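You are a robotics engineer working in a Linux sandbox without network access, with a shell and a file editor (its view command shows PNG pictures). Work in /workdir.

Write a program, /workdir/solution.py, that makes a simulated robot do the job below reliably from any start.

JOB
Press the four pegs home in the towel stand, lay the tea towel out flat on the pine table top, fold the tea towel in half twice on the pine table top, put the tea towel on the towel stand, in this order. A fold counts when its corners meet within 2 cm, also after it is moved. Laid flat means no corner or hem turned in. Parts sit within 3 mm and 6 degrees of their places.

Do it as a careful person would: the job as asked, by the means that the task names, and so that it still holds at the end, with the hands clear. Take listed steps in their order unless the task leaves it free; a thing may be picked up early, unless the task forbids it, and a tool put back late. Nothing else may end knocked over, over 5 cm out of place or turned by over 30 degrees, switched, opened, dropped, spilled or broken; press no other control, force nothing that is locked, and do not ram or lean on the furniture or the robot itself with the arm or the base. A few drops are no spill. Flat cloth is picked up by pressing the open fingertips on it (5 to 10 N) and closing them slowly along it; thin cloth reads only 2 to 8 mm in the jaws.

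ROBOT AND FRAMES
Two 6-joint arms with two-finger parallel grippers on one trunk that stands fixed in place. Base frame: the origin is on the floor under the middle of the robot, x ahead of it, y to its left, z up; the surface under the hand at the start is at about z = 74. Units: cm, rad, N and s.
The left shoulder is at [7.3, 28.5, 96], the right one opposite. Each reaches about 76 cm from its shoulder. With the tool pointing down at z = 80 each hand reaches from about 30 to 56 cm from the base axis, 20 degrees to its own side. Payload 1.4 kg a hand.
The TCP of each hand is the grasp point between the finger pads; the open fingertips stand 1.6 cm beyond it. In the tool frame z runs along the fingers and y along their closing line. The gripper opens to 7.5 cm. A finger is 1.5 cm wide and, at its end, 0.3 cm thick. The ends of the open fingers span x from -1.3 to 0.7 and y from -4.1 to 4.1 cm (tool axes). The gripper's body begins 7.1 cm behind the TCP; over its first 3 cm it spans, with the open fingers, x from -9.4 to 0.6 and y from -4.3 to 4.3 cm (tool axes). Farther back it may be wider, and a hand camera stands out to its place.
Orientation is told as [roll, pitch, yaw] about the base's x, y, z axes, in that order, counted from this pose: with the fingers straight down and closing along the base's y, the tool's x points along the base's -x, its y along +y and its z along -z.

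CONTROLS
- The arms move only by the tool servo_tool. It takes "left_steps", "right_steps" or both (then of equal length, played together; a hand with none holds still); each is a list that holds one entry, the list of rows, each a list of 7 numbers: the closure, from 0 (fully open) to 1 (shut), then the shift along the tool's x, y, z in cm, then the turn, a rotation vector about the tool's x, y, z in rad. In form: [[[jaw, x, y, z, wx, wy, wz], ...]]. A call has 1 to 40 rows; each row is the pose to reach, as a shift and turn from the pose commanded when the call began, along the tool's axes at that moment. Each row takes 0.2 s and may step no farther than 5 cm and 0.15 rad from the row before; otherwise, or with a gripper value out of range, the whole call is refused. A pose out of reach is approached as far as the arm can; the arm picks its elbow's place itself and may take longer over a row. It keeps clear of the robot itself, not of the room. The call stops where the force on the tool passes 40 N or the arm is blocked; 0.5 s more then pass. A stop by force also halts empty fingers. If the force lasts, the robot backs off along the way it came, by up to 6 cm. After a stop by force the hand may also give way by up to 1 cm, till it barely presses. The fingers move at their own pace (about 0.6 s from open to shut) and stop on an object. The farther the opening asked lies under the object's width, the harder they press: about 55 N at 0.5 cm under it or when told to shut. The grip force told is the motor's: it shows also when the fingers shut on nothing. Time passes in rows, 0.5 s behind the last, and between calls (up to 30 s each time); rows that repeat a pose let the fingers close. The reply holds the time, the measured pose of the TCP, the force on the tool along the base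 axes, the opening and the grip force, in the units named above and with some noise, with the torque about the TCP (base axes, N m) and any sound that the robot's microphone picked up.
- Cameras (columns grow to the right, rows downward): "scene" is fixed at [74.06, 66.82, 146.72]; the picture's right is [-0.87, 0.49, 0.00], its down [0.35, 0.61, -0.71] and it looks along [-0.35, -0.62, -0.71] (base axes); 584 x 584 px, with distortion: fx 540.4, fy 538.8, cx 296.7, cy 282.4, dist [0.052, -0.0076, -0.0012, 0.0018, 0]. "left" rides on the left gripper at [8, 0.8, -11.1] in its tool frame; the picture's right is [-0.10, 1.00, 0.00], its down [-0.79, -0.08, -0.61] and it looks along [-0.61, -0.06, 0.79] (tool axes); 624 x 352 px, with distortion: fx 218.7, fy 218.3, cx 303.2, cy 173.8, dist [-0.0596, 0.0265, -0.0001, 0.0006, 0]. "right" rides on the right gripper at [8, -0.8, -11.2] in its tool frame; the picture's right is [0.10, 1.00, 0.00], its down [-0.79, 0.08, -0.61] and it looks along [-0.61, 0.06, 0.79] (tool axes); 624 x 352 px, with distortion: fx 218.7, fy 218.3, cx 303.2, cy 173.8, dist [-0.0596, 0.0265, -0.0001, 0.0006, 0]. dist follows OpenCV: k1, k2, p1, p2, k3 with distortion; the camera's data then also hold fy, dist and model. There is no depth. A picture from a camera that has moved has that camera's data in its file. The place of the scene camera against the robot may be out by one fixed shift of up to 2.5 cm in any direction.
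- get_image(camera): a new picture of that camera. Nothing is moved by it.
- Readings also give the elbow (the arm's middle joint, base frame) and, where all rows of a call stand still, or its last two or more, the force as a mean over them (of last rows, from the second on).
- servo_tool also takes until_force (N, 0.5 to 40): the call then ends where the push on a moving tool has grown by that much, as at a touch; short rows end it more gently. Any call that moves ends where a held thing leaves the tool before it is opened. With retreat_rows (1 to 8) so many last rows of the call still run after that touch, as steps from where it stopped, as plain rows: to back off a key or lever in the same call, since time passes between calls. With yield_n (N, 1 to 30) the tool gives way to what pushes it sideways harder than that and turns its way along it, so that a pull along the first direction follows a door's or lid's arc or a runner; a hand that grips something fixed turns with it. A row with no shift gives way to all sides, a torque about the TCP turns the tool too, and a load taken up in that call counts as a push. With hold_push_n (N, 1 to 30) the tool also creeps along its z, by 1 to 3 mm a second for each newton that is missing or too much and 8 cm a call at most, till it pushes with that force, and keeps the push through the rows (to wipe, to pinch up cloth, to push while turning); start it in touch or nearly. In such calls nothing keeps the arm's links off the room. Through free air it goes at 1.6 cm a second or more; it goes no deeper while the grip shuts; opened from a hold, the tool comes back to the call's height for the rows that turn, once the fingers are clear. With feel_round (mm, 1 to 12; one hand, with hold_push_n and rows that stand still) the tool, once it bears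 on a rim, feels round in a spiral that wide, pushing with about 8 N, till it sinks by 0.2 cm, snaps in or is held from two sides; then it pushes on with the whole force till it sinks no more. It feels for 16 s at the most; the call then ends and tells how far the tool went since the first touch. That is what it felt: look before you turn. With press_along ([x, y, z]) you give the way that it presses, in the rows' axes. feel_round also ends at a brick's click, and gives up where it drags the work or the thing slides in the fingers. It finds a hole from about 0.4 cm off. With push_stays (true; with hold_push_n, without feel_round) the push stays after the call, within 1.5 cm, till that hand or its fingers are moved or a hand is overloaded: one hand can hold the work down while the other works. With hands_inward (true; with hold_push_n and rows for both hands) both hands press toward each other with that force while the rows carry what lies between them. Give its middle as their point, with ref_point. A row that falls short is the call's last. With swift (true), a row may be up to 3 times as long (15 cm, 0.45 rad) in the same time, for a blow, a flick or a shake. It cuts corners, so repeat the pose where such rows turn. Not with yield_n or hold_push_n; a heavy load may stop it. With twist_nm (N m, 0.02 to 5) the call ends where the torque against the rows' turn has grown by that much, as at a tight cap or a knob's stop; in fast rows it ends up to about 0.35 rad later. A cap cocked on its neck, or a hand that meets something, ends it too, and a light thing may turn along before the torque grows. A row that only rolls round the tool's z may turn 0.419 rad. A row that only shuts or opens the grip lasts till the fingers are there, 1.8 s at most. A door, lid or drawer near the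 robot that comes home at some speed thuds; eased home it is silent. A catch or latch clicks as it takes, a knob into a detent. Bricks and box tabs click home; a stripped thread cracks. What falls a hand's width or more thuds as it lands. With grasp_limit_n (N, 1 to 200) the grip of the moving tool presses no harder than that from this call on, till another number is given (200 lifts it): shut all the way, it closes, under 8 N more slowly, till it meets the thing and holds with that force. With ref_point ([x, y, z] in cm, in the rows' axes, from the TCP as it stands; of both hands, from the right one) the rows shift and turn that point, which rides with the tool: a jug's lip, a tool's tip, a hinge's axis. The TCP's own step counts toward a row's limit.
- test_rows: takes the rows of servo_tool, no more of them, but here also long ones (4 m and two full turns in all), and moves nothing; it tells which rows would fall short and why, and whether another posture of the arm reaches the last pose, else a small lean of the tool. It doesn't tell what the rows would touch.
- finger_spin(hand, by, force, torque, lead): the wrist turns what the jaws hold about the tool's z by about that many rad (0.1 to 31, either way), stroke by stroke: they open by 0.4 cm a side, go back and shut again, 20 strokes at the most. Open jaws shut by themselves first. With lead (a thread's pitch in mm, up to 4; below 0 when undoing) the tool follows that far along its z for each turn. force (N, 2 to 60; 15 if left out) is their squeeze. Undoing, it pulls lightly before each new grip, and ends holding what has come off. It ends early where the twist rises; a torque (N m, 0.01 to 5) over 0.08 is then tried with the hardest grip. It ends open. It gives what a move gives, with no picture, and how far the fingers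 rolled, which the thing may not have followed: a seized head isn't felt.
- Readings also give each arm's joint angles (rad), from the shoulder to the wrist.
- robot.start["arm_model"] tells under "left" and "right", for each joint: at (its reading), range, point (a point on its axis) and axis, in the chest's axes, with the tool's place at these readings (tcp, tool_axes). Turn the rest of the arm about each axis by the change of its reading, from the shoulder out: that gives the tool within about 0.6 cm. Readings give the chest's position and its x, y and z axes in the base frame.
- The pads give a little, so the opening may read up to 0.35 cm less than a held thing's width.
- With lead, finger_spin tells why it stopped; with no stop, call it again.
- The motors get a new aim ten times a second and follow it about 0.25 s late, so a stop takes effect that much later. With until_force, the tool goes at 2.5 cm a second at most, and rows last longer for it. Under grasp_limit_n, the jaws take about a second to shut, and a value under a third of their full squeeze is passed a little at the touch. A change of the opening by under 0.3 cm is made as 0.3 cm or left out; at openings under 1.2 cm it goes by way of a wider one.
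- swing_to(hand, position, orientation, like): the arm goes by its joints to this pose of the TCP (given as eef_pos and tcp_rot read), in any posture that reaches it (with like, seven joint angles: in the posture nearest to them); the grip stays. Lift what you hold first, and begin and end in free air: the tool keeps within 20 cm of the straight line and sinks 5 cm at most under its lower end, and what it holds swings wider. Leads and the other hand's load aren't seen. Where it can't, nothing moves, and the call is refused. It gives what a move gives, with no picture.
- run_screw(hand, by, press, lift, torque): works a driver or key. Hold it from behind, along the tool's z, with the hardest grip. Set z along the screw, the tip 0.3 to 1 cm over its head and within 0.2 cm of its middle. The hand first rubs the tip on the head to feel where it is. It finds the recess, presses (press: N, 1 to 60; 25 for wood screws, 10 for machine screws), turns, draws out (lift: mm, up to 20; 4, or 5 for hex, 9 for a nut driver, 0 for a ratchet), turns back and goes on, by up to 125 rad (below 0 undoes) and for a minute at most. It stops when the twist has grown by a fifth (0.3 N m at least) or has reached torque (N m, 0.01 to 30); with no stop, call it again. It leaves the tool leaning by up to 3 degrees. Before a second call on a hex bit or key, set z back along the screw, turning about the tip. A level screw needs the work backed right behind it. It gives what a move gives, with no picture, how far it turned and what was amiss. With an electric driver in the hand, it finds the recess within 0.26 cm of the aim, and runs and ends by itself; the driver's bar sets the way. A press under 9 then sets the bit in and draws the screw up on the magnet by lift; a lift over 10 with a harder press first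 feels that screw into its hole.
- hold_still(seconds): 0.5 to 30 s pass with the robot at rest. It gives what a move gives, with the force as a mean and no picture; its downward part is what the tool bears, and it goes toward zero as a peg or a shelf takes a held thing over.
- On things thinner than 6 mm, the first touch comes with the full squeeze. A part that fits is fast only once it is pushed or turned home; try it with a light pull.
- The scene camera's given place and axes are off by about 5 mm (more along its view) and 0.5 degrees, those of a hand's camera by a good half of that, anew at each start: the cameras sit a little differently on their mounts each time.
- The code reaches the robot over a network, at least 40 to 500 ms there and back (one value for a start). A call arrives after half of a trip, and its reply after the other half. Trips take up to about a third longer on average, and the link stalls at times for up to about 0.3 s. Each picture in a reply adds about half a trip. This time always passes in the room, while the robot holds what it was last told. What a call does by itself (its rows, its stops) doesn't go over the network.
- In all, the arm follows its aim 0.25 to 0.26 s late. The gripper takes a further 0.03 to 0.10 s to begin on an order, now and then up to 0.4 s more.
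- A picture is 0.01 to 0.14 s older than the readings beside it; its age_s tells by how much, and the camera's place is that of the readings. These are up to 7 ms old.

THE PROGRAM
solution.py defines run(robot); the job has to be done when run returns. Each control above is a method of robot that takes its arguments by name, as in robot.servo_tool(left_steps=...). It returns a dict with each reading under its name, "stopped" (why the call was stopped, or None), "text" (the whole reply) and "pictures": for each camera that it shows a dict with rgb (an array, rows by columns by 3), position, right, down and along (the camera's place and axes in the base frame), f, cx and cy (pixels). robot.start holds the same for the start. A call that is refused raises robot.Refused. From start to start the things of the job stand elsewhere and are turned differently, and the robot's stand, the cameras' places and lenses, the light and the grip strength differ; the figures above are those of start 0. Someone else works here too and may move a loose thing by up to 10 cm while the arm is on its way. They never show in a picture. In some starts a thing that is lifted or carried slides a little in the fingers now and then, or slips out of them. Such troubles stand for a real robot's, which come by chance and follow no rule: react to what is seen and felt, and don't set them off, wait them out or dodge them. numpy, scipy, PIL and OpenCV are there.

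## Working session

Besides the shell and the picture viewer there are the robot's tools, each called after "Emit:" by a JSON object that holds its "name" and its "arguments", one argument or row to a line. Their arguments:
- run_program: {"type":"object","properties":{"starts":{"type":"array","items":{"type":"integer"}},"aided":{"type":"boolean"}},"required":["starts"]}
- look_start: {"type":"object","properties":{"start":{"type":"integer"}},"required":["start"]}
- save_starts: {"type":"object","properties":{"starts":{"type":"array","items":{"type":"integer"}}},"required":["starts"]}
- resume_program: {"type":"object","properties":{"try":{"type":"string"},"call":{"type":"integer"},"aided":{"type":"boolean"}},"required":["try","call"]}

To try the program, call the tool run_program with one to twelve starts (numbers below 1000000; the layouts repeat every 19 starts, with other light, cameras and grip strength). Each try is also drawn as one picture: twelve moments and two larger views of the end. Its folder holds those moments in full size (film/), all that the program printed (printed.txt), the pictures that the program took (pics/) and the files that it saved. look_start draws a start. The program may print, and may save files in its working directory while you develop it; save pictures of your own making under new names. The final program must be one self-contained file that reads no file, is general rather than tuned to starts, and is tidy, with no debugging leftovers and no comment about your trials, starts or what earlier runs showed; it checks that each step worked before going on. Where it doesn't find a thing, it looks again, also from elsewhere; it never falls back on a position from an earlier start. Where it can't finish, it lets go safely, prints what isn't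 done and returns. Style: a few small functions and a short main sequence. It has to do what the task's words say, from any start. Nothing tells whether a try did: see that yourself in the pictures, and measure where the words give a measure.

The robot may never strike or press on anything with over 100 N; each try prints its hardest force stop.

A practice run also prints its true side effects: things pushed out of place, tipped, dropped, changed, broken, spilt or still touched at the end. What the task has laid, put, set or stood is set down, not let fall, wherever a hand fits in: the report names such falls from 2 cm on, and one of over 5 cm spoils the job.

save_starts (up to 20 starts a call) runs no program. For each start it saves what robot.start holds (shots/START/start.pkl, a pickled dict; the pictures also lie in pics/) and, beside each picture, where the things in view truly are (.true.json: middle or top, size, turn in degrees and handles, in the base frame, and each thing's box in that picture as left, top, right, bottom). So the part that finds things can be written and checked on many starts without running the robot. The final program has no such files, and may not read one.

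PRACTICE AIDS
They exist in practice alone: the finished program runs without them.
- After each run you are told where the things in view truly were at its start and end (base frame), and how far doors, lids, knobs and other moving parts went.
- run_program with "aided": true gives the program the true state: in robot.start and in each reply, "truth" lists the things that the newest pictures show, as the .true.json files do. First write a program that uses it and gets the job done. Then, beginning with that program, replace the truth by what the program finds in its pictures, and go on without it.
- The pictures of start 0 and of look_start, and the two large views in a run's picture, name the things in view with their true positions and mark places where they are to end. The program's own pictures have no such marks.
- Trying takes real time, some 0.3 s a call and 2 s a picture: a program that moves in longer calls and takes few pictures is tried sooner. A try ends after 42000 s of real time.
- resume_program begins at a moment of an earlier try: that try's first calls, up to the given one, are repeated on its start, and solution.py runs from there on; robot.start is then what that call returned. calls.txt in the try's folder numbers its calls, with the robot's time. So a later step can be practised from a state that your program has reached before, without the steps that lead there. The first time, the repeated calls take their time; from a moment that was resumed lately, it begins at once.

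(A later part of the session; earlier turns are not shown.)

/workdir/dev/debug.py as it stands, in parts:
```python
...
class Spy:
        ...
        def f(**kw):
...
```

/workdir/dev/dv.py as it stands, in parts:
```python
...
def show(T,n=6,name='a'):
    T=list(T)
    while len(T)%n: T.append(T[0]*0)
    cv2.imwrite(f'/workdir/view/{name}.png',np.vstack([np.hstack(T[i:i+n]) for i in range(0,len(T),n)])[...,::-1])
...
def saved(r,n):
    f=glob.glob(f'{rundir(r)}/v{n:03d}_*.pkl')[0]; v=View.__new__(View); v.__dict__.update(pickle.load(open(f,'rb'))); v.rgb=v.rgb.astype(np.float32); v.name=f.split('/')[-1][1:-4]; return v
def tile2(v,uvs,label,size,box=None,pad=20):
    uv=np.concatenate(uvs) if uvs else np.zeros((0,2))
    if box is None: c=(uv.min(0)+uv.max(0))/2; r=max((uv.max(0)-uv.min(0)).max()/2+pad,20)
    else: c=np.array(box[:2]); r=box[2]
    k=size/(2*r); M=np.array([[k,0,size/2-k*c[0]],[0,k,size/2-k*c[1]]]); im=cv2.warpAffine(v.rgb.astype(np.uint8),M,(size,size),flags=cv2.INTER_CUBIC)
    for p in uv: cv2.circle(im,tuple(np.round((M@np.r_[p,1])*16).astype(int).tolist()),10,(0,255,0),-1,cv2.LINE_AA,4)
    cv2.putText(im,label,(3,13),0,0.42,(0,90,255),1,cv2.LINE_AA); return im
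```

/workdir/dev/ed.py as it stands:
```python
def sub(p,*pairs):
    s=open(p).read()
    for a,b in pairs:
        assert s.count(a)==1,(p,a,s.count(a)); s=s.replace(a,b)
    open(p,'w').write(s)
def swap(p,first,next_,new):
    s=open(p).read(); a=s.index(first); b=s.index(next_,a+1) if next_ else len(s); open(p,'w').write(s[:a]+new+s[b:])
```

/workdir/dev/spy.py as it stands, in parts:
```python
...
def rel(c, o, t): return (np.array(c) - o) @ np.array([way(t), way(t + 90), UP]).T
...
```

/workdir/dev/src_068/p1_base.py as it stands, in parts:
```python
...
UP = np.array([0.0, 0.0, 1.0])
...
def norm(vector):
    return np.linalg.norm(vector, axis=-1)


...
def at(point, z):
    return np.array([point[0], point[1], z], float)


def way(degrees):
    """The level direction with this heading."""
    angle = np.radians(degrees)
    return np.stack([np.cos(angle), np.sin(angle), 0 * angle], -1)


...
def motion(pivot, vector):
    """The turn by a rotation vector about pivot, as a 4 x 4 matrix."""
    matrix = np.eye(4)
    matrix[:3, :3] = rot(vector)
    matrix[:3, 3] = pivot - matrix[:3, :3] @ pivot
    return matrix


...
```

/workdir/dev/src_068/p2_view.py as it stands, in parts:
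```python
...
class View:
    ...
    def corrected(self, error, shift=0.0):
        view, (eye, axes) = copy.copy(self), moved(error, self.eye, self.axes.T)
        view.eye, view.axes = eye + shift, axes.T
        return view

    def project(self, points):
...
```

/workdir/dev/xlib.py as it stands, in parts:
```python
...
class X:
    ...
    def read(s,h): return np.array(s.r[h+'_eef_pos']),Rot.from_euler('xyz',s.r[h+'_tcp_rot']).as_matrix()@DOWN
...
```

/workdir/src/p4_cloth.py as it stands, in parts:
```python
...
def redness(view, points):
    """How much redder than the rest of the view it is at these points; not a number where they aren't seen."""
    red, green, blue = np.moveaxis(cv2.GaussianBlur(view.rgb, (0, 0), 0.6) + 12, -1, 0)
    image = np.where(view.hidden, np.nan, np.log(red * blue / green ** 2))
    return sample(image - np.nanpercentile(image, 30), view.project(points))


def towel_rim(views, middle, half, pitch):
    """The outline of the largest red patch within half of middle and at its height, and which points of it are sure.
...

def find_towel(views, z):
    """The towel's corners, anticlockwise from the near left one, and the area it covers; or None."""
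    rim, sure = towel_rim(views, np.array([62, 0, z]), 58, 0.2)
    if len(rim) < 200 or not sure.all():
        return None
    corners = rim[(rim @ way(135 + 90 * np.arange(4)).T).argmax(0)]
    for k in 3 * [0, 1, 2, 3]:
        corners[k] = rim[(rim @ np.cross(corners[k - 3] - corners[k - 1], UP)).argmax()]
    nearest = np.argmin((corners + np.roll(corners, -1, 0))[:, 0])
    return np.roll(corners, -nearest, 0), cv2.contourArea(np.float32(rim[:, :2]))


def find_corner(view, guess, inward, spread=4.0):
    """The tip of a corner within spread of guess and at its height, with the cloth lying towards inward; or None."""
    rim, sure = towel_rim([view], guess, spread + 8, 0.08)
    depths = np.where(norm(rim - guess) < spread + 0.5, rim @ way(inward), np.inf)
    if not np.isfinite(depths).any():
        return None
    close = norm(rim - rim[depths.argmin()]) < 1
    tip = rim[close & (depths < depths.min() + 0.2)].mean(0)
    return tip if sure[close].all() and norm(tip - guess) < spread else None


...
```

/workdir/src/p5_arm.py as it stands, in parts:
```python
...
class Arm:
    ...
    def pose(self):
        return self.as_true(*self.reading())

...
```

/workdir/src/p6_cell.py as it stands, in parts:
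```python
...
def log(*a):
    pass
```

View /workdir/view/a.png

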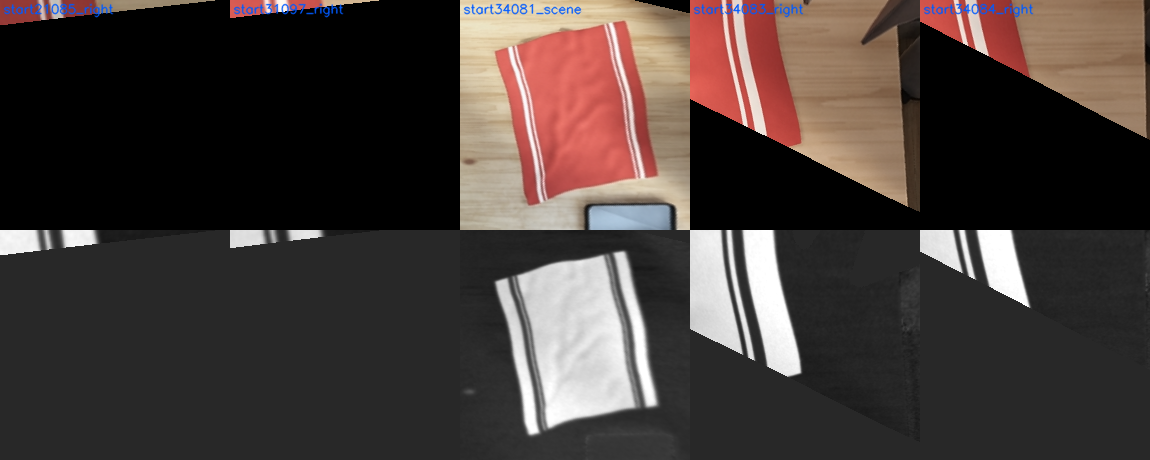

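```bash
cd /workdir && cat > dev/t34.py <<'E'
exec(open('/workdir/dev/dv.py').read())
import re
for r,n in (('094_start21',85),('094_start31',97),('094_start29',81),('094_start32',81)):
    V=[saved(r,n-1),saved(r,n)]
    if 'scene' not in V[0].name: continue
    c=np.array([t for t in V[0].truth if t['name']=='tea towel'][0]['own_corners'])
    print(r,V[1].name,(find_towel(V,74)[0]-c)[:,:2].round(1).tolist(),'hand only',(lambda f:f and (f[0]-c)[:,:2].round(1).tolist())(find_towel(V[1:],74)),V[0].project(c).round().tolist())
R=[]
for d in glob.glob('/workdir/runs/09[04]*'):
    for m in re.finditer(r'held \[(.*?)\] (\d+) .*?inhand \[(.*?)\]',open(d+'/log.txt').read()):
        t=int(m[2]); x,y,z=eval(m[3]); R.append((t,round(x-np.tan(np.radians(t))*(z-0.5),1),z))
print(' '.join('%d:%.1f/%.1f'%r for r in sorted(R)))
E
python3 dev/t34.py; grep -B6 "RETRY the peg did not" runs/094_start3[13]/log.txt | grep -v fit | cut -c10-260
```

```text
094_start21 085_right [[0.5, -0.4], [0.6, -0.7], [-2.3, -1.4], [0.4, -0.8]] hand only None [[318.0, 314.0], [288.0, 480.0], [602.0, 535.0], [547.0, 342.0]]
094_start31 097_right [[0.6, -0.9], [1.0, -0.1], [-1.6, 0.1], [0.4, -0.2]] hand only None [[249.0, 238.0], [139.0, 186.0], [-22.0, 279.0], [98.0, 358.0]]
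094_start29 081_right [[0.7, -0.6], [1.1, -0.3], [-0.1, -0.1], [0.3, -0.5]] hand only None [[265.0, 247.0], [158.0, 185.0], [-0.0, 281.0], [112.0, 372.0]]
094_start32 081_right [[0.1, -0.5], [0.0, -0.1], [-0.9, -0.3], [0.0, -0.5]] hand only None [[266.0, 247.0], [130.0, 198.0], [-10.0, 335.0], [150.0, 409.0]]
10:-0.7/1.2 10:-0.7/1.4 10:-0.6/1.2 10:-0.5/1.2 10:-0.5/1.2 10:-0.5/1.2 10:-0.4/1.4 10:-0.3/0.9 10:-0.3/1.3 10:-0.2/1.2 10:-0.1/1.0 10:-0.1/1.3 10:-0.1/1.3 10:-0.0/1.1 10:0.1/1.1 10:0.1/1.2 10:0.1/1.2 10:0.1/1.2 10:0.1/1.2 10:0.1/1.3 10:0.2/1.0 10:0.2/1.0 10:0.2/1.0 10:0.2/1.1 10:0.2/1.1 10:0.2/1.2 10:0.2/1.3 10:0.2/1.4 10:0.3/0.9 10:0.3/0.9 10:0.3/1.1 10:0.3/1.1 10:0.3/1.2 10:0.3/1.2 10:0.3/1.3 10:0.4/1.1 10:0.4/1.1 10:0.4/1.1 10:0.4/1.2 10:0.5/1.2 10:0.5/1.2 10:0.5/1.3 10:0.5/1.4 10:0.6/0.9 10:0.6/1.0 10:0.6/1.3 14:0.5/1.3 14:0.6/0.9 14:0.9/6.9 14:1.7/4.8 14:5.1/5.9 16:0.3/1.2 18:0.1/1.0 18:0.6/1.1 20:-0.2/1.1 20:0.4/1.0 20:0.7/0.9 22:0.6/0.9 22:0.7/0.8 24:0.6/0.9 24:0.7/0.8 24:0.7/0.8 24:0.8/0.8 26:-0.5/1.1 26:-0.3/1.0 26:0.3/0.9 26:0.4/0.7 26:0.5/0.7 28:-0.6/1.3 28:0.7/0.8 28:0.9/0.7 28:1.1/0.6 30:-0.1/0.9 30:-0.1/1.0 30:-0.0/1.1 30:0.3/0.8 30:0.6/0.7 30:0.6/0.7 30:1.1/0.5 32:0.6/0.6 32:0.6/0.6 34:0.5/0.8 34:1.1/0.5 36:-0.5/1.1 36:0.6/0.7 36:0.7/0.5 36:0.9/0.4 36:0.9/0.5 36:1.0/0.4 36:1.0/0.6 38:-0.7/1.2 38:0.1/0.7 38:0.4/0.8 38:0.8/0.6 40:-0.2/1.1 40:0.4/1.0 40:0.5/0.6 40:0.9/0.5 42:0.3/0.8 48:1.2/0.2
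start31/log.txt-  52.0 c40 p15 held [1.82, -0.25, 3.59] 40 [true [39.9, -3.8, 80.2] tilt 2 inhand [0.9, 0.5, 0.5] tohole ]
start31/log.txt-  59.6 c46 p18 peck [0.58, -0.16, 0.0] foot [0.45, -0.02, -0.74] hole [1.04, -0.18, -0.74] land [-0.4, 0.03, -0.73] 1.64 [true [67.1, 27.0, 78.2] tilt 1 inhand [0.6, 0.2, 0.4] tohole [0.07, 0.01]]
start31/log.txt-  62.8 c48 p19 peck [0.27, -0.02, 0.0] foot [1.13, -0.03, -0.31] hole [1.4, -0.05, -0.31] land [-0.3, 0.17, -0.29] 1.64 [true [67.8, 27.0, 78.7] tilt 1 inhand [0.6, 0.2, 0.4] tohole [-1.36, -0.16]]
start31/log.txt-  67.5 c51 p20 carried 1.64 [true [39.6, -2.8, 80.3] tilt 1 inhand [0.8, 0.4, 0.5] tohole ]
start31/log.txt:  72.4 c54 p20 RETRY the peg did not go into its hole

start33/log.txt-  89.5 c56 p21 peck [-0.01, -0.08, 0.0] foot [0.77, 0.13, -0.53] hole [0.76, 0.04, -0.53] land [-0.36, 0.09, -0.52] 1.64 [true [67.4, 36.2, 78.6] tilt 2 inhand [0.3, 0.3, 0.5] tohole [-0.05, -0.0]]
start33/log.txt-  94.1 c58 p21 press 13 -0.6 -0.19
start33/log.txt-  97.1 c60 p22 peck [0.66, -0.04, 0.0] foot [0.65, 0.21, -0.89] hole [1.31, 0.17, -0.89] land [-0.48, 0.21, -0.88] 1.64 [true [67.3, 36.2, 78.3] tilt 2 inhand [0.3, 0.2, 0.5] tohole [0.05, -0.0]]
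start33/log.txt- 102.8 c63 p23 carried 1.64 [true [39.5, -3.0, 80.3] tilt 2 inhand [0.5, 0.4, 0.8] tohole ]
start33/log.txt: 108.6 c66 p23 RETRY the peg did not go into its hole
```

```bash
cd /workdir && cat > dev/t35.py <<'E'
# t35.py RUN..: fold 1 error parts, in (course, course+90)
exec(open('/workdir/dev/dv.py').read())
def own(v): return np.array([t for t in v.truth if t['name']=='tea towel'][0]['own_corners'])
def g(v): return '['+' '.join('%4.1f'%x for x in v)+']'
for run in sys.argv[1:]:
  for d in sorted(glob.glob(f'/workdir/runs/{run}*'),key=lambda x:int(x.split('start')[-1])):
    r=d.split('/')[-1]; L=[json.loads(l) for l in open(d+'/data.jsonl')]
    for i,j in enumerate(L):
        if j['kind']=='fold1':
            ks=[q for q in L[:i] if q['kind']=='corner'][-2:]; rel=[q for q in L[:i] if q['kind']=='release'][-2:]; M=np.array([way(j['course']),way(j['course']+90),UP]).T
            c0=own(saved(r,ks[1]['n'])); c2=own(saved(r,j['n'])); s=r[:3]+' '+r[9:].rjust(2); it=[q for q in L[i:] if q['kind']=='iron1']
            for k,q,a,b,nm in ((ks[0],rel[1],0,3,'AD'),(ks[1],rel[0],1,2,'BC')):
                v=saved(r,q['n']); c1=own(v); tip=v.pose[0]+1.6*v.pose[1][:,2]
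                s+=' | see'+g(((at(k['found'],74)-c0[b])@M)[:2])+' tip'+g(((tip-c1[b])@M)[:2])+' z%4.1f x%4.1f'%(q['jaws'][0][2],q['jaws'][0][0])+' flop'+g(((c2[a]-tip)@M)[:2])+' end'+g(it[0][nm] if it else j[nm])
            print(s); break
E
python3 dev/t35.py 090 094 | grep -v "^090  [235] \|^090 1[01]"
```

```text
090  0 | see[-0.7 -0.1] tip[ 1.5 -1.8] z-0.3 x 0.8 flop[-2.0  1.6] end[-0.7 -0.5  0.4] | see[ 0.3 -0.2] tip[ 2.2  1.3] z-1.8 x 0.4 flop[-1.7 -0.4] end[ 0.7  0.6  1.6]
090  4 | see[-0.6 -0.1] tip[ 1.6 -1.5] z 0.2 x-0.0 flop[-1.5  1.0] end[-0.4 -0.5  0.4] | see[-0.0 -0.3] tip[ 1.5  1.0] z-1.0 x-0.3 flop[-0.5 -0.7] end[ 1.2  0.2  0.9]
090  6 | see[-0.4  0.1] tip[ 1.8 -1.4] z-0.8 x 0.1 flop[-1.8  0.8] end[-0.6 -0.2  0.3] | see[ 0.5  0.1] tip[ 2.0  1.4] z-2.2 x-0.4 flop[-1.5 -1.0] end[ 0.8  0.5  0.7]
090  8 | see[-0.3 -0.1] tip[ 2.0 -1.8] z 0.3 x-0.2 flop[-1.9  1.2] end[-0.5 -0.3  0.1] | see[ 0.4 -0.5] tip[ 2.2  1.0] z-1.4 x 0.8 flop[-1.2 -0.4] end[ 1.5  0.7  1.3]
090  9 | see[-0.4 -0.2] tip[ 1.8 -1.7] z 0.8 x 0.1 flop[-1.3  1.3] end[-0.2 -0.3  0.1] | see[-0.3  0.1] tip[ 1.1  1.2] z-1.3 x-0.4 flop[-0.6 -0.8] end[ 0.7  0.5  0.4]
094 20 | see[-0.4  0.1] tip[ 2.3 -1.3] z-0.1 x-0.1 flop[-0.7  1.2] end[ 1.3  0.3  0.4] | see[ 0.2 -0.3] tip[ 1.6  1.6] z-0.9 x-0.4 flop[-0.1 -0.7] end[ 1.5  0.9  0.7]
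094 22 | see[-0.4 -0.0] tip[ 2.5 -1.3] z 0.1 x-0.1 flop[-0.6  1.0] end[ 1.7  0.2  0.5] | see[ 0.3 -0.2] tip[ 2.0  1.6] z-0.9 x-0.5 flop[-0.0 -0.9] end[ 1.9  0.8  0.6]
094 29 | see[-0.5 -0.2] tip[ 2.2 -1.6] z 0.4 x-0.3 flop[-0.8  1.2] end[ 1.2  0.3  0.5] | see[-0.0 -0.3] tip[ 1.5  1.7] z-0.9 x-0.6 flop[-0.0 -1.4] end[ 1.6  0.5  0.5]
094 32 | see[-0.4 -0.1] tip[ 2.3 -1.4] z-0.7 x 0.5 flop[-1.3  1.4] end[ 0.4  0.3  0.7] | see[ 0.7 -0.0] tip[ 3.6  2.0] z-1.1 x-0.3 flop[-3.0 -0.7] end[ 0.6  1.3  0.8]
094 33 | see[-0.6  0.1] tip[ 2.1 -1.2] z 0.5 x-0.1 flop[-0.9  1.0] end[ 1.3  0.1  0.5] | see[ 0.1 -0.7] tip[ 1.8  1.2] z-1.1 x-0.0 flop[-0.6 -0.4] end[ 1.5  0.6  0.9]
094 35 | see[-0.2  0.4] tip[ 2.3 -0.6] z-0.1 x-0.1 flop[-4.7 -0.7] end[-3.3 -1.1  0.0] | see[ 0.4  0.1] tip[ 5.3  1.8] z-0.0 x-0.4 flop[-4.2 -1.4] end[ 1.0  0.6  0.2]
094 36 | see[-0.6 -0.4] tip[ 3.0 -1.6] z 0.1 x 0.3 flop[-1.1  1.3] end[ 2.0  0.4  0.7] | see[ 0.9 -0.2] tip[ 2.5  1.6] z-1.0 x-0.2 flop[-0.5 -0.7] end[ 2.0  0.9  0.7]
094 37 | see[-0.4 -0.0] tip[ 2.4 -1.2] z 0.3 x-0.0 flop[-0.2  1.1] end[ 2.3  0.4  0.6] | see[ 1.0  0.2] tip[ 2.5  1.9] z-1.0 x-0.0 flop[-0.4 -0.9] end[ 1.9  1.1  1.0]
```

```bash
cd /workdir && cat > dev/t36.py <<'E'
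# t36.py RUN..: fold 2 error parts, in (course, course+90)
exec(open('/workdir/dev/dv.py').read())
def own(v): return np.array([t for t in v.truth if t['name']=='tea towel'][0]['own_corners'])
def g(v): return '['+' '.join('%4.1f'%x for x in v)+']'
for run in sys.argv[1:]:
  for d in sorted(glob.glob(f'/workdir/runs/{run}*'),key=lambda x:int(x.split('start')[-1])):
    r=d.split('/')[-1]; L=[json.loads(l) for l in open(d+'/data.jsonl')]
    for i,j in enumerate(L):
        if j['kind']=='fold2' and j['worst']<4:
            k=[q for q in L[:i] if q['kind']=='corner'][-2]; ql,qr=[[q for q in L[:i] if q['kind']=='release' and q['side']==s][-1] for s in ('left','right')]; M=np.array([way(j['course']),way(j['course']+90),UP]).T
            c0=own(saved(r,k['n'])); c2=own(saved(r,j['n'])); v=saved(r,qr['n']); c1=own(v); tip=v.pose[0]+1.6*v.pose[1][:,2]; f=[q for q in L[:i] if q['kind']=='face'][-1]
            vl=saved(r,ql['n']); tl=vl.pose[0]+1.6*vl.pose[1][:,2]; e=[q for q in L[:i] if q['kind']=='corner'][-1]
            print(r[:3],r[9:].rjust(2),'co%.0f'%j['course'],'see'+g(((at(k['found'],74)-c0[2])@M)[:2]),'drag'+g(((c2[2]-c0[2])@M)[:2]),'tip-seen'+g(((tip-at(k['found'],74))@M)[:2]),'h%.1f'%qr['h'],'Djaw'+g(np.array(f['jaws'][-1])[[0,2]]),'flopD'+g(((c2[3]-tip)@M)[:2]),'A'+g(((c2[0]-tip)@M)[:2]),'left-K'+g(((tl-at(e['found'],74))@M)[:2]),'D-C'+g(((c2[3]-c2[2])@M)[:2])); break
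E
python3 dev/t36.py 090 094
```

```text
090  0 co-20 see[ 0.3  0.3] drag[-1.0 -0.3] tip-seen[ 1.7  1.9] h1.8 Djaw[ 0.2 -1.9] flopD[-2.3 -1.1] A[-2.1 -2.0] left-K[ 1.6 -2.0] D-C[ 0.6  1.3]
090  4 co-19 see[ 0.1  0.3] drag[-0.5 -0.3] tip-seen[ 1.7  2.0] h1.8 Djaw[ 0.7 -2.1] flopD[-2.6 -1.1] A[-2.2 -2.0] left-K[ 1.6 -2.5] D-C[-0.3  1.5]
090  6 co-15 see[ 0.7 -0.0] drag[-0.6 -0.2] tip-seen[ 1.9  1.8] h1.8 Djaw[ 0.2 -1.9] flopD[-2.9  0.0] A[-2.7 -1.3] left-K[ 1.9 -2.4] D-C[ 0.3  1.9]
090  8 co-14 see[ 0.2  0.5] drag[-1.0 -0.1] tip-seen[ 1.7  1.7] h1.8 Djaw[ 0.6 -1.7] flopD[-2.4 -1.1] A[-2.2 -1.9] left-K[ 1.7 -2.4] D-C[ 0.5  1.3]
090  9 co-13 see[ 0.4 -0.1] drag[-0.5 -0.3] tip-seen[ 1.8  1.5] h1.7 Djaw[ 0.1 -2.4] flopD[-3.0 -0.7] A[-2.6 -1.3] left-K[ 1.7 -2.3] D-C[-0.2  1.1]
090 11 co-22 see[ 0.6 -0.1] drag[-0.5  0.2] tip-seen[ 1.7  2.0] h1.8 Djaw[ 1.5 -1.5] flopD[-1.4 -1.9] A[-2.6 -1.5] left-K[ 1.7 -1.2] D-C[ 1.4 -0.2]
094 20 co-17 see[ 0.2  0.4] drag[-0.5  0.2] tip-seen[ 1.8  1.1] h1.8 Djaw[ 1.0 -2.0] flopD[-2.7 -0.8] A[-2.4 -0.3] left-K[ 1.7 -2.3] D-C[-0.2  0.6]
094 22 co-24 see[ 0.4  0.2] drag[-1.9  0.0] tip-seen[ 1.5  0.9] h1.8 Djaw[ 0.5 -1.7] flopD[-2.2 -1.4] A[-2.7  0.1] left-K[ 1.3 -2.0] D-C[ 1.6 -0.3]
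094 29 co-15 see[ 0.4  0.3] drag[-1.4  0.1] tip-seen[ 1.9  0.6] h1.8 Djaw[ 0.8 -2.3] flopD[-2.4 -1.7] A[-2.1 -1.0] left-K[ 1.8 -3.0] D-C[ 1.3 -0.8]
094 32 co-16 see[ 0.2  0.3] drag[-2.3 -0.0] tip-seen[ 2.0  1.1] h1.9 Djaw[ 1.3 -1.7] flopD[-2.6 -2.1] A[-3.0 -2.1] left-K[ 1.8 -2.7] D-C[ 1.9 -0.7]
094 33 co-24 see[ 0.4  0.2] drag[-1.4  0.0] tip-seen[ 1.3  0.9] h1.8 Djaw[ 0.9 -1.6] flopD[-2.2 -1.7] A[-2.8 -0.3] left-K[ 1.6 -2.3] D-C[ 0.9 -0.6]
094 36 co-18 see[ 0.5  0.5] drag[-0.9  0.1] tip-seen[ 1.8  1.0] h1.8 Djaw[ 1.0 -2.2] flopD[-2.5 -1.0] A[-2.6  0.2] left-K[ 1.8 -3.3] D-C[ 0.6  0.3]
094 37 co-14 see[ 0.5  0.1] drag[-1.3 -0.0] tip-seen[ 1.8  0.6] h1.7 Djaw[-0.1 -1.9] flopD[-2.0 -1.3] A[-2.3  0.7] left-K[ 1.7 -2.9] D-C[ 1.7 -0.5]
```

```bash
cd /workdir && cat > dev/t37.py <<'E'
exec(open('/workdir/dev/dv.py').read())
def T(v): return [t for t in v.truth if t['name']=='tea towel'][0]
ims=[]
for run in sys.argv[1:]:
  for d in sorted(glob.glob(f'/workdir/runs/{run}*'),key=lambda x:int(x.split('start')[-1])):
    r=d.split('/')[-1]; L=[json.loads(l) for l in open(d+'/data.jsonl')]
    for i,j in enumerate(L):
        if j['kind']=='fold2' and j['worst']<4:
            k=[q for q in L[:i] if q['kind']=='corner'][-2]; qr=[q for q in L[:i] if q['kind']=='release' and q['side']=='right'][-1]; o=[]; co=j['course']; C0=None
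            for n in (k['n'],qr['n'],j['n']):
                v=saved(r,n); t=T(v); c=np.array(t['own_corners']); Q=np.array(t['corners']); C0=c[2] if C0 is None else C0
                o.append('L%.1f drag%.1f'%(((Q-c[2])@way(co)).max(),(c[2]-C0)@way(co))+(' d%.1f'%((v.pose[0]+1.6*v.pose[1][:,2]-c[2])@way(co)) if 'scene' not in v.name else ''))
            v=saved(r,qr['n']); c=np.array(T(v)['own_corners']); f=find_corner(v,at(k['found'],74),co+45,3.5)
            print(r,'x%.1f'%C0[0],' | '.join(o),None if f is None else ((f-c[2])@np.array([way(co),way(co+90)]).T).round(1))
            ims.append(tile2(v,[v.project(c)]+([] if f is None else [v.project(f[None])+d for d in ([0,0],[1,0],[0,1])]),r[4:],170,(310,110,60))); break
show(ims[-7:],7)
E
python3 dev/t37.py 090 094
```

```text
090_start0 x30.7 L18.6 drag0.0 d12.2 | L16.3 drag-1.0 d2.9 | L16.4 drag-1.0 [0.1 0.7]
090_start4 x31.1 L18.3 drag0.0 d11.8 | L15.8 drag-0.6 d2.4 | L16.1 drag-0.5 [-0.   0.8]
090_start6 x30.5 L18.8 drag0.0 d12.4 | L17.0 drag-0.7 d3.3 | L17.1 drag-0.6 [0.7 0.1]
090_start8 x29.4 L19.6 drag0.0 d12.8 | L16.7 drag-1.0 d2.9 | L16.9 drag-1.0 [0.3 0.6]
090_start9 x30.2 L18.7 drag0.0 d11.9 | L16.0 drag-0.5 d2.7 | L15.8 drag-0.5 [0.7 0.5]
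090_start11 x29.8 L19.8 drag0.0 d13.7 | L16.5 drag-0.5 d2.8 | L16.6 drag-0.5 [0.1 0.9]
094_start20 x29.5 L19.5 drag0.0 d13.0 | L17.1 drag-0.4 d2.5 | L17.5 drag-0.5 [0.1 0.9]
094_start22 x29.9 L19.4 drag0.0 d12.7 | L16.6 drag-1.9 d3.8 | L16.9 drag-1.9 [0.  0.4]
094_start29 x29.8 L20.0 drag0.0 d12.5 | L17.7 drag-1.4 d3.6 | L18.2 drag-1.4 [0.4 0.8]
094_start32 x30.2 L19.0 drag0.0 d11.9 | L16.7 drag-1.7 d3.8 | L17.6 drag-2.3 [0.2 0.5]
094_start33 x29.0 L19.9 drag0.0 d13.8 | L17.3 drag-1.5 d3.2 | L17.3 drag-1.4 [0.1 0.6]
094_start36 x30.9 L18.6 drag0.0 d12.2 | L16.5 drag-0.8 d3.1 | L16.5 drag-0.9 [0.1 0.6]
094_start37 x29.9 L19.7 drag0.0 d12.6 | L16.8 drag-1.3 d3.6 | L17.1 drag-1.3 [0.3 0.1]
```

View /workdir/view/a.png

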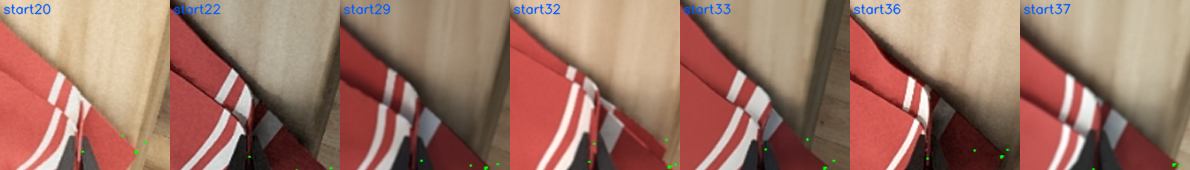

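```bash
cd /workdir && cat > dev/t38.py <<'E'
exec(open('/workdir/dev/dv.py').read())
def T(v): return [t for t in v.truth if t['name']=='tea towel'][0]
for run in sys.argv[1:]:
  for d in sorted(glob.glob(f'/workdir/runs/{run}*'),key=lambda x:int(x.split('start')[-1])):
    r=d.split('/')[-1]; L=[json.loads(l) for l in open(d+'/data.jsonl')]
    for i,j in enumerate(L):
        if j['kind']=='fold1':
            ks=[q for q in L[:i] if q['kind']=='corner'][-2:]; rel=[q for q in L[:i] if q['kind']=='release'][-2:]; co=j['course']; M=np.array([way(co),way(co+90)]).T; o=[]
            for k,q,b,s in ((ks[0],rel[1],3,-45),(ks[1],rel[0],2,45)):
                v=saved(r,q['n']); c=np.array(T(v)['own_corners']); f=find_corner(v,at(k['found'],74),co+s,4.5); tip=v.pose[0]+1.6*v.pose[1][:,2]
                o.append('-' if f is None else 'err%s tip-seen%s'%(((f-c[b])@M).round(1),((tip-f)@M).round(1)))
            it=[q for q in L[i:] if q['kind']=='iron1']
            print(r[:3],r[9:],*o,'L%.1f'%((np.array(T(saved(r,ks[1]['n']))['corners'])-c[3])@way(co)).max(),it and (it[0]['AD'][:2],it[0]['BC'][:2])); break
E
python3 dev/t38.py 090 094
python3 - <<'E'
exec(open('dev/ed.py').read())
swap('src/p4_cloth.py','def find_towel','def find_corner','''def matched(view, first, z):
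    """The view pitched a little, so that the towel shows in it where it does in the first one."""
    grid = np.array([[(x, y, z) for x in range(30, 110)] for y in range(-45, 45)], float)
    red = np.minimum(redness(first, grid), 0.5)
    views = [view.corrected(motion(view.eye, angle * view.axes[0])) for angle in np.linspace(-0.06, 0.06, 17)]
    misfits = [np.nan_to_num(abs(np.minimum(redness(view, grid), 0.5) - red), nan=0.05).mean() for view in views]
    return views[np.argmin(misfits)]


def find_towel(views, z):
    """The towel's corners, anticlockwise from the near left one, and the area it covers; or None."""
    rim, sure = towel_rim(views, np.array([62, 0, z]), 58, 0.2)
    if len(rim) < 200 or not sure.all():
        return None
    corners = rim[(rim @ way(135 + 90 * np.arange(4)).T).argmax(0)]
    for k in 3 * [0, 1, 2, 3]:
        corners[k] = rim[(rim @ np.cross(corners[k - 3] - corners[k - 1], UP)).argmax()]
    nearest = np.argmin((corners + np.roll(corners, -1, 0))[:, 0])
    return np.roll(corners, -nearest, 0), cv2.contourArea(np.float32(rim[:, :2]))


''')
E
cat > dev/t34.py <<'E'
exec(open('/workdir/dev/dv.py').read())
for r,n in (('094_start21',85),('094_start21',103),('094_start31',97),('094_start31',111),('094_start29',81),('094_start32',81)):
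    V=[saved(r,n-1),saved(r,n)]; c=np.array([t for t in V[0].truth if t['name']=='tea towel'][0]['own_corners']); t=time.time(); m=matched(V[1],V[0],74)
    f=find_towel([V[0],m],74); print(r,(f[0]-c)[:,:2].round(1).tolist(),norm(f[0]-np.roll(f[0],-1,0)).round(1),'%.1f deg %.1fs'%(np.degrees(m.axes[2]@V[1].axes[1]),time.time()-t))
E
python3 dev/t34.py
```

```text
090 0 err[-1.  -0.3] tip-seen[ 2.5 -1.5] err[ 0.3 -0.1] tip-seen[1.9 1.4] L20.0 ([-0.69, -0.45], [0.65, 0.55])
090 2 - err[ 0.5 -0. ] tip-seen[1.9 1.3] L19.2 ([-1.29, -0.56], [0.62, 0.96])
090 3 - err[ 0.2 -0.5] tip-seen[5.2 1.8] L19.3 ([3.94, -1.94], [4.87, 0.13])
090 4 - err[ 0.6 -0. ] tip-seen[0.9 1. ] L20.8 ([-0.36, -0.46], [1.19, 0.24])
090 5 - err[ 0.1 -0.3] tip-seen[2.5 1.5] L18.9 ([-2.63, -1.29], [1.39, 0.25])
090 6 - err[-0.3  0.2] tip-seen[2.3 1.2] L20.0 ([-0.57, -0.2], [0.78, 0.49])
090 8 - err[ 0.5 -0.3] tip-seen[1.7 1.3] L20.3 ([-0.54, -0.27], [1.47, 0.66])
090 9 - err[-0.2 -0.2] tip-seen[1.4 1.4] L21.4 ([-0.21, -0.29], [0.68, 0.47])
090 10 err[-0.5 -0.2] tip-seen[ 2.4 -1.4] err[ 0.1 -0.4] tip-seen[3.2 2. ] L20.1 ([-4.26, -3.02], [1.51, 0.83])
090 11 - err[-0.2 -0.1] tip-seen[2.  2.4] L20.4 ([0.51, 1.01], [-0.4, 2.5])
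094 20 - err[0.1 0. ] tip-seen[1.5 1.6] L22.1 ([1.26, 0.35], [1.5, 0.86])
094 22 - err[ 0.2 -0.1] tip-seen[1.8 1.7] L22.0 ([1.74, 0.2], [1.94, 0.8])
094 29 - err[-0.1 -0.1] tip-seen[1.6 1.9] L21.8 ([1.18, 0.29], [1.64, 0.48])
094 32 - err[0.1 0.5] tip-seen[3.5 1.5] L20.3 ([0.41, 0.35], [0.63, 1.27])
094 33 - err[ 0.3 -0.2] tip-seen[1.5 1.4] L23.4 ([1.33, 0.13], [1.49, 0.6])
094 35 - err[ 0.2 -0.1] tip-seen[5.1 1.9] L20.0 ([-3.34, -1.05], [0.97, 0.55])
094 36 - err[0.3 0.2] tip-seen[2.2 1.4] L23.1 ([1.98, 0.39], [2.0, 0.93])
094 37 - err[0.3 0.4] tip-seen[2.2 1.6] L21.1 ([2.3, 0.42], [1.92, 1.14])
094_start21 [[0.5, -0.4], [0.6, -0.7], [0.7, -0.6], [0.4, -0.8]] [33.9 40.  33.8 39.4] 1.7 deg 0.2s
094_start21 [[0.3, -0.7], [0.4, -0.6], [1.7, -0.3], [0.3, -0.8]] [33.4 41.2 33.9 39.5] 2.1 deg 0.1s
094_start31 [[0.6, -0.9], [1.0, -0.1], [0.4, 0.3], [0.4, -0.2]] [33.  39.4 33.4 39.5] 0.9 deg 0.1s
094_start31 [[0.7, -0.7], [0.9, -1.1], [0.4, -0.1], [0.3, -0.2]] [33.7 39.4 33.9 39.4] 0.9 deg 0.1s
094_start29 [[0.7, -0.6], [1.1, -0.3], [0.3, -0.3], [0.3, -0.5]] [33.2 39.1 33.6 39.2] 0.9 deg 0.1s
094_start32 [[0.1, -0.5], [0.0, -0.1], [0.1, -0.3], [0.0, -0.5]] [33.2 40.  33.6 39.5] 0.4 deg 0.1s
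```

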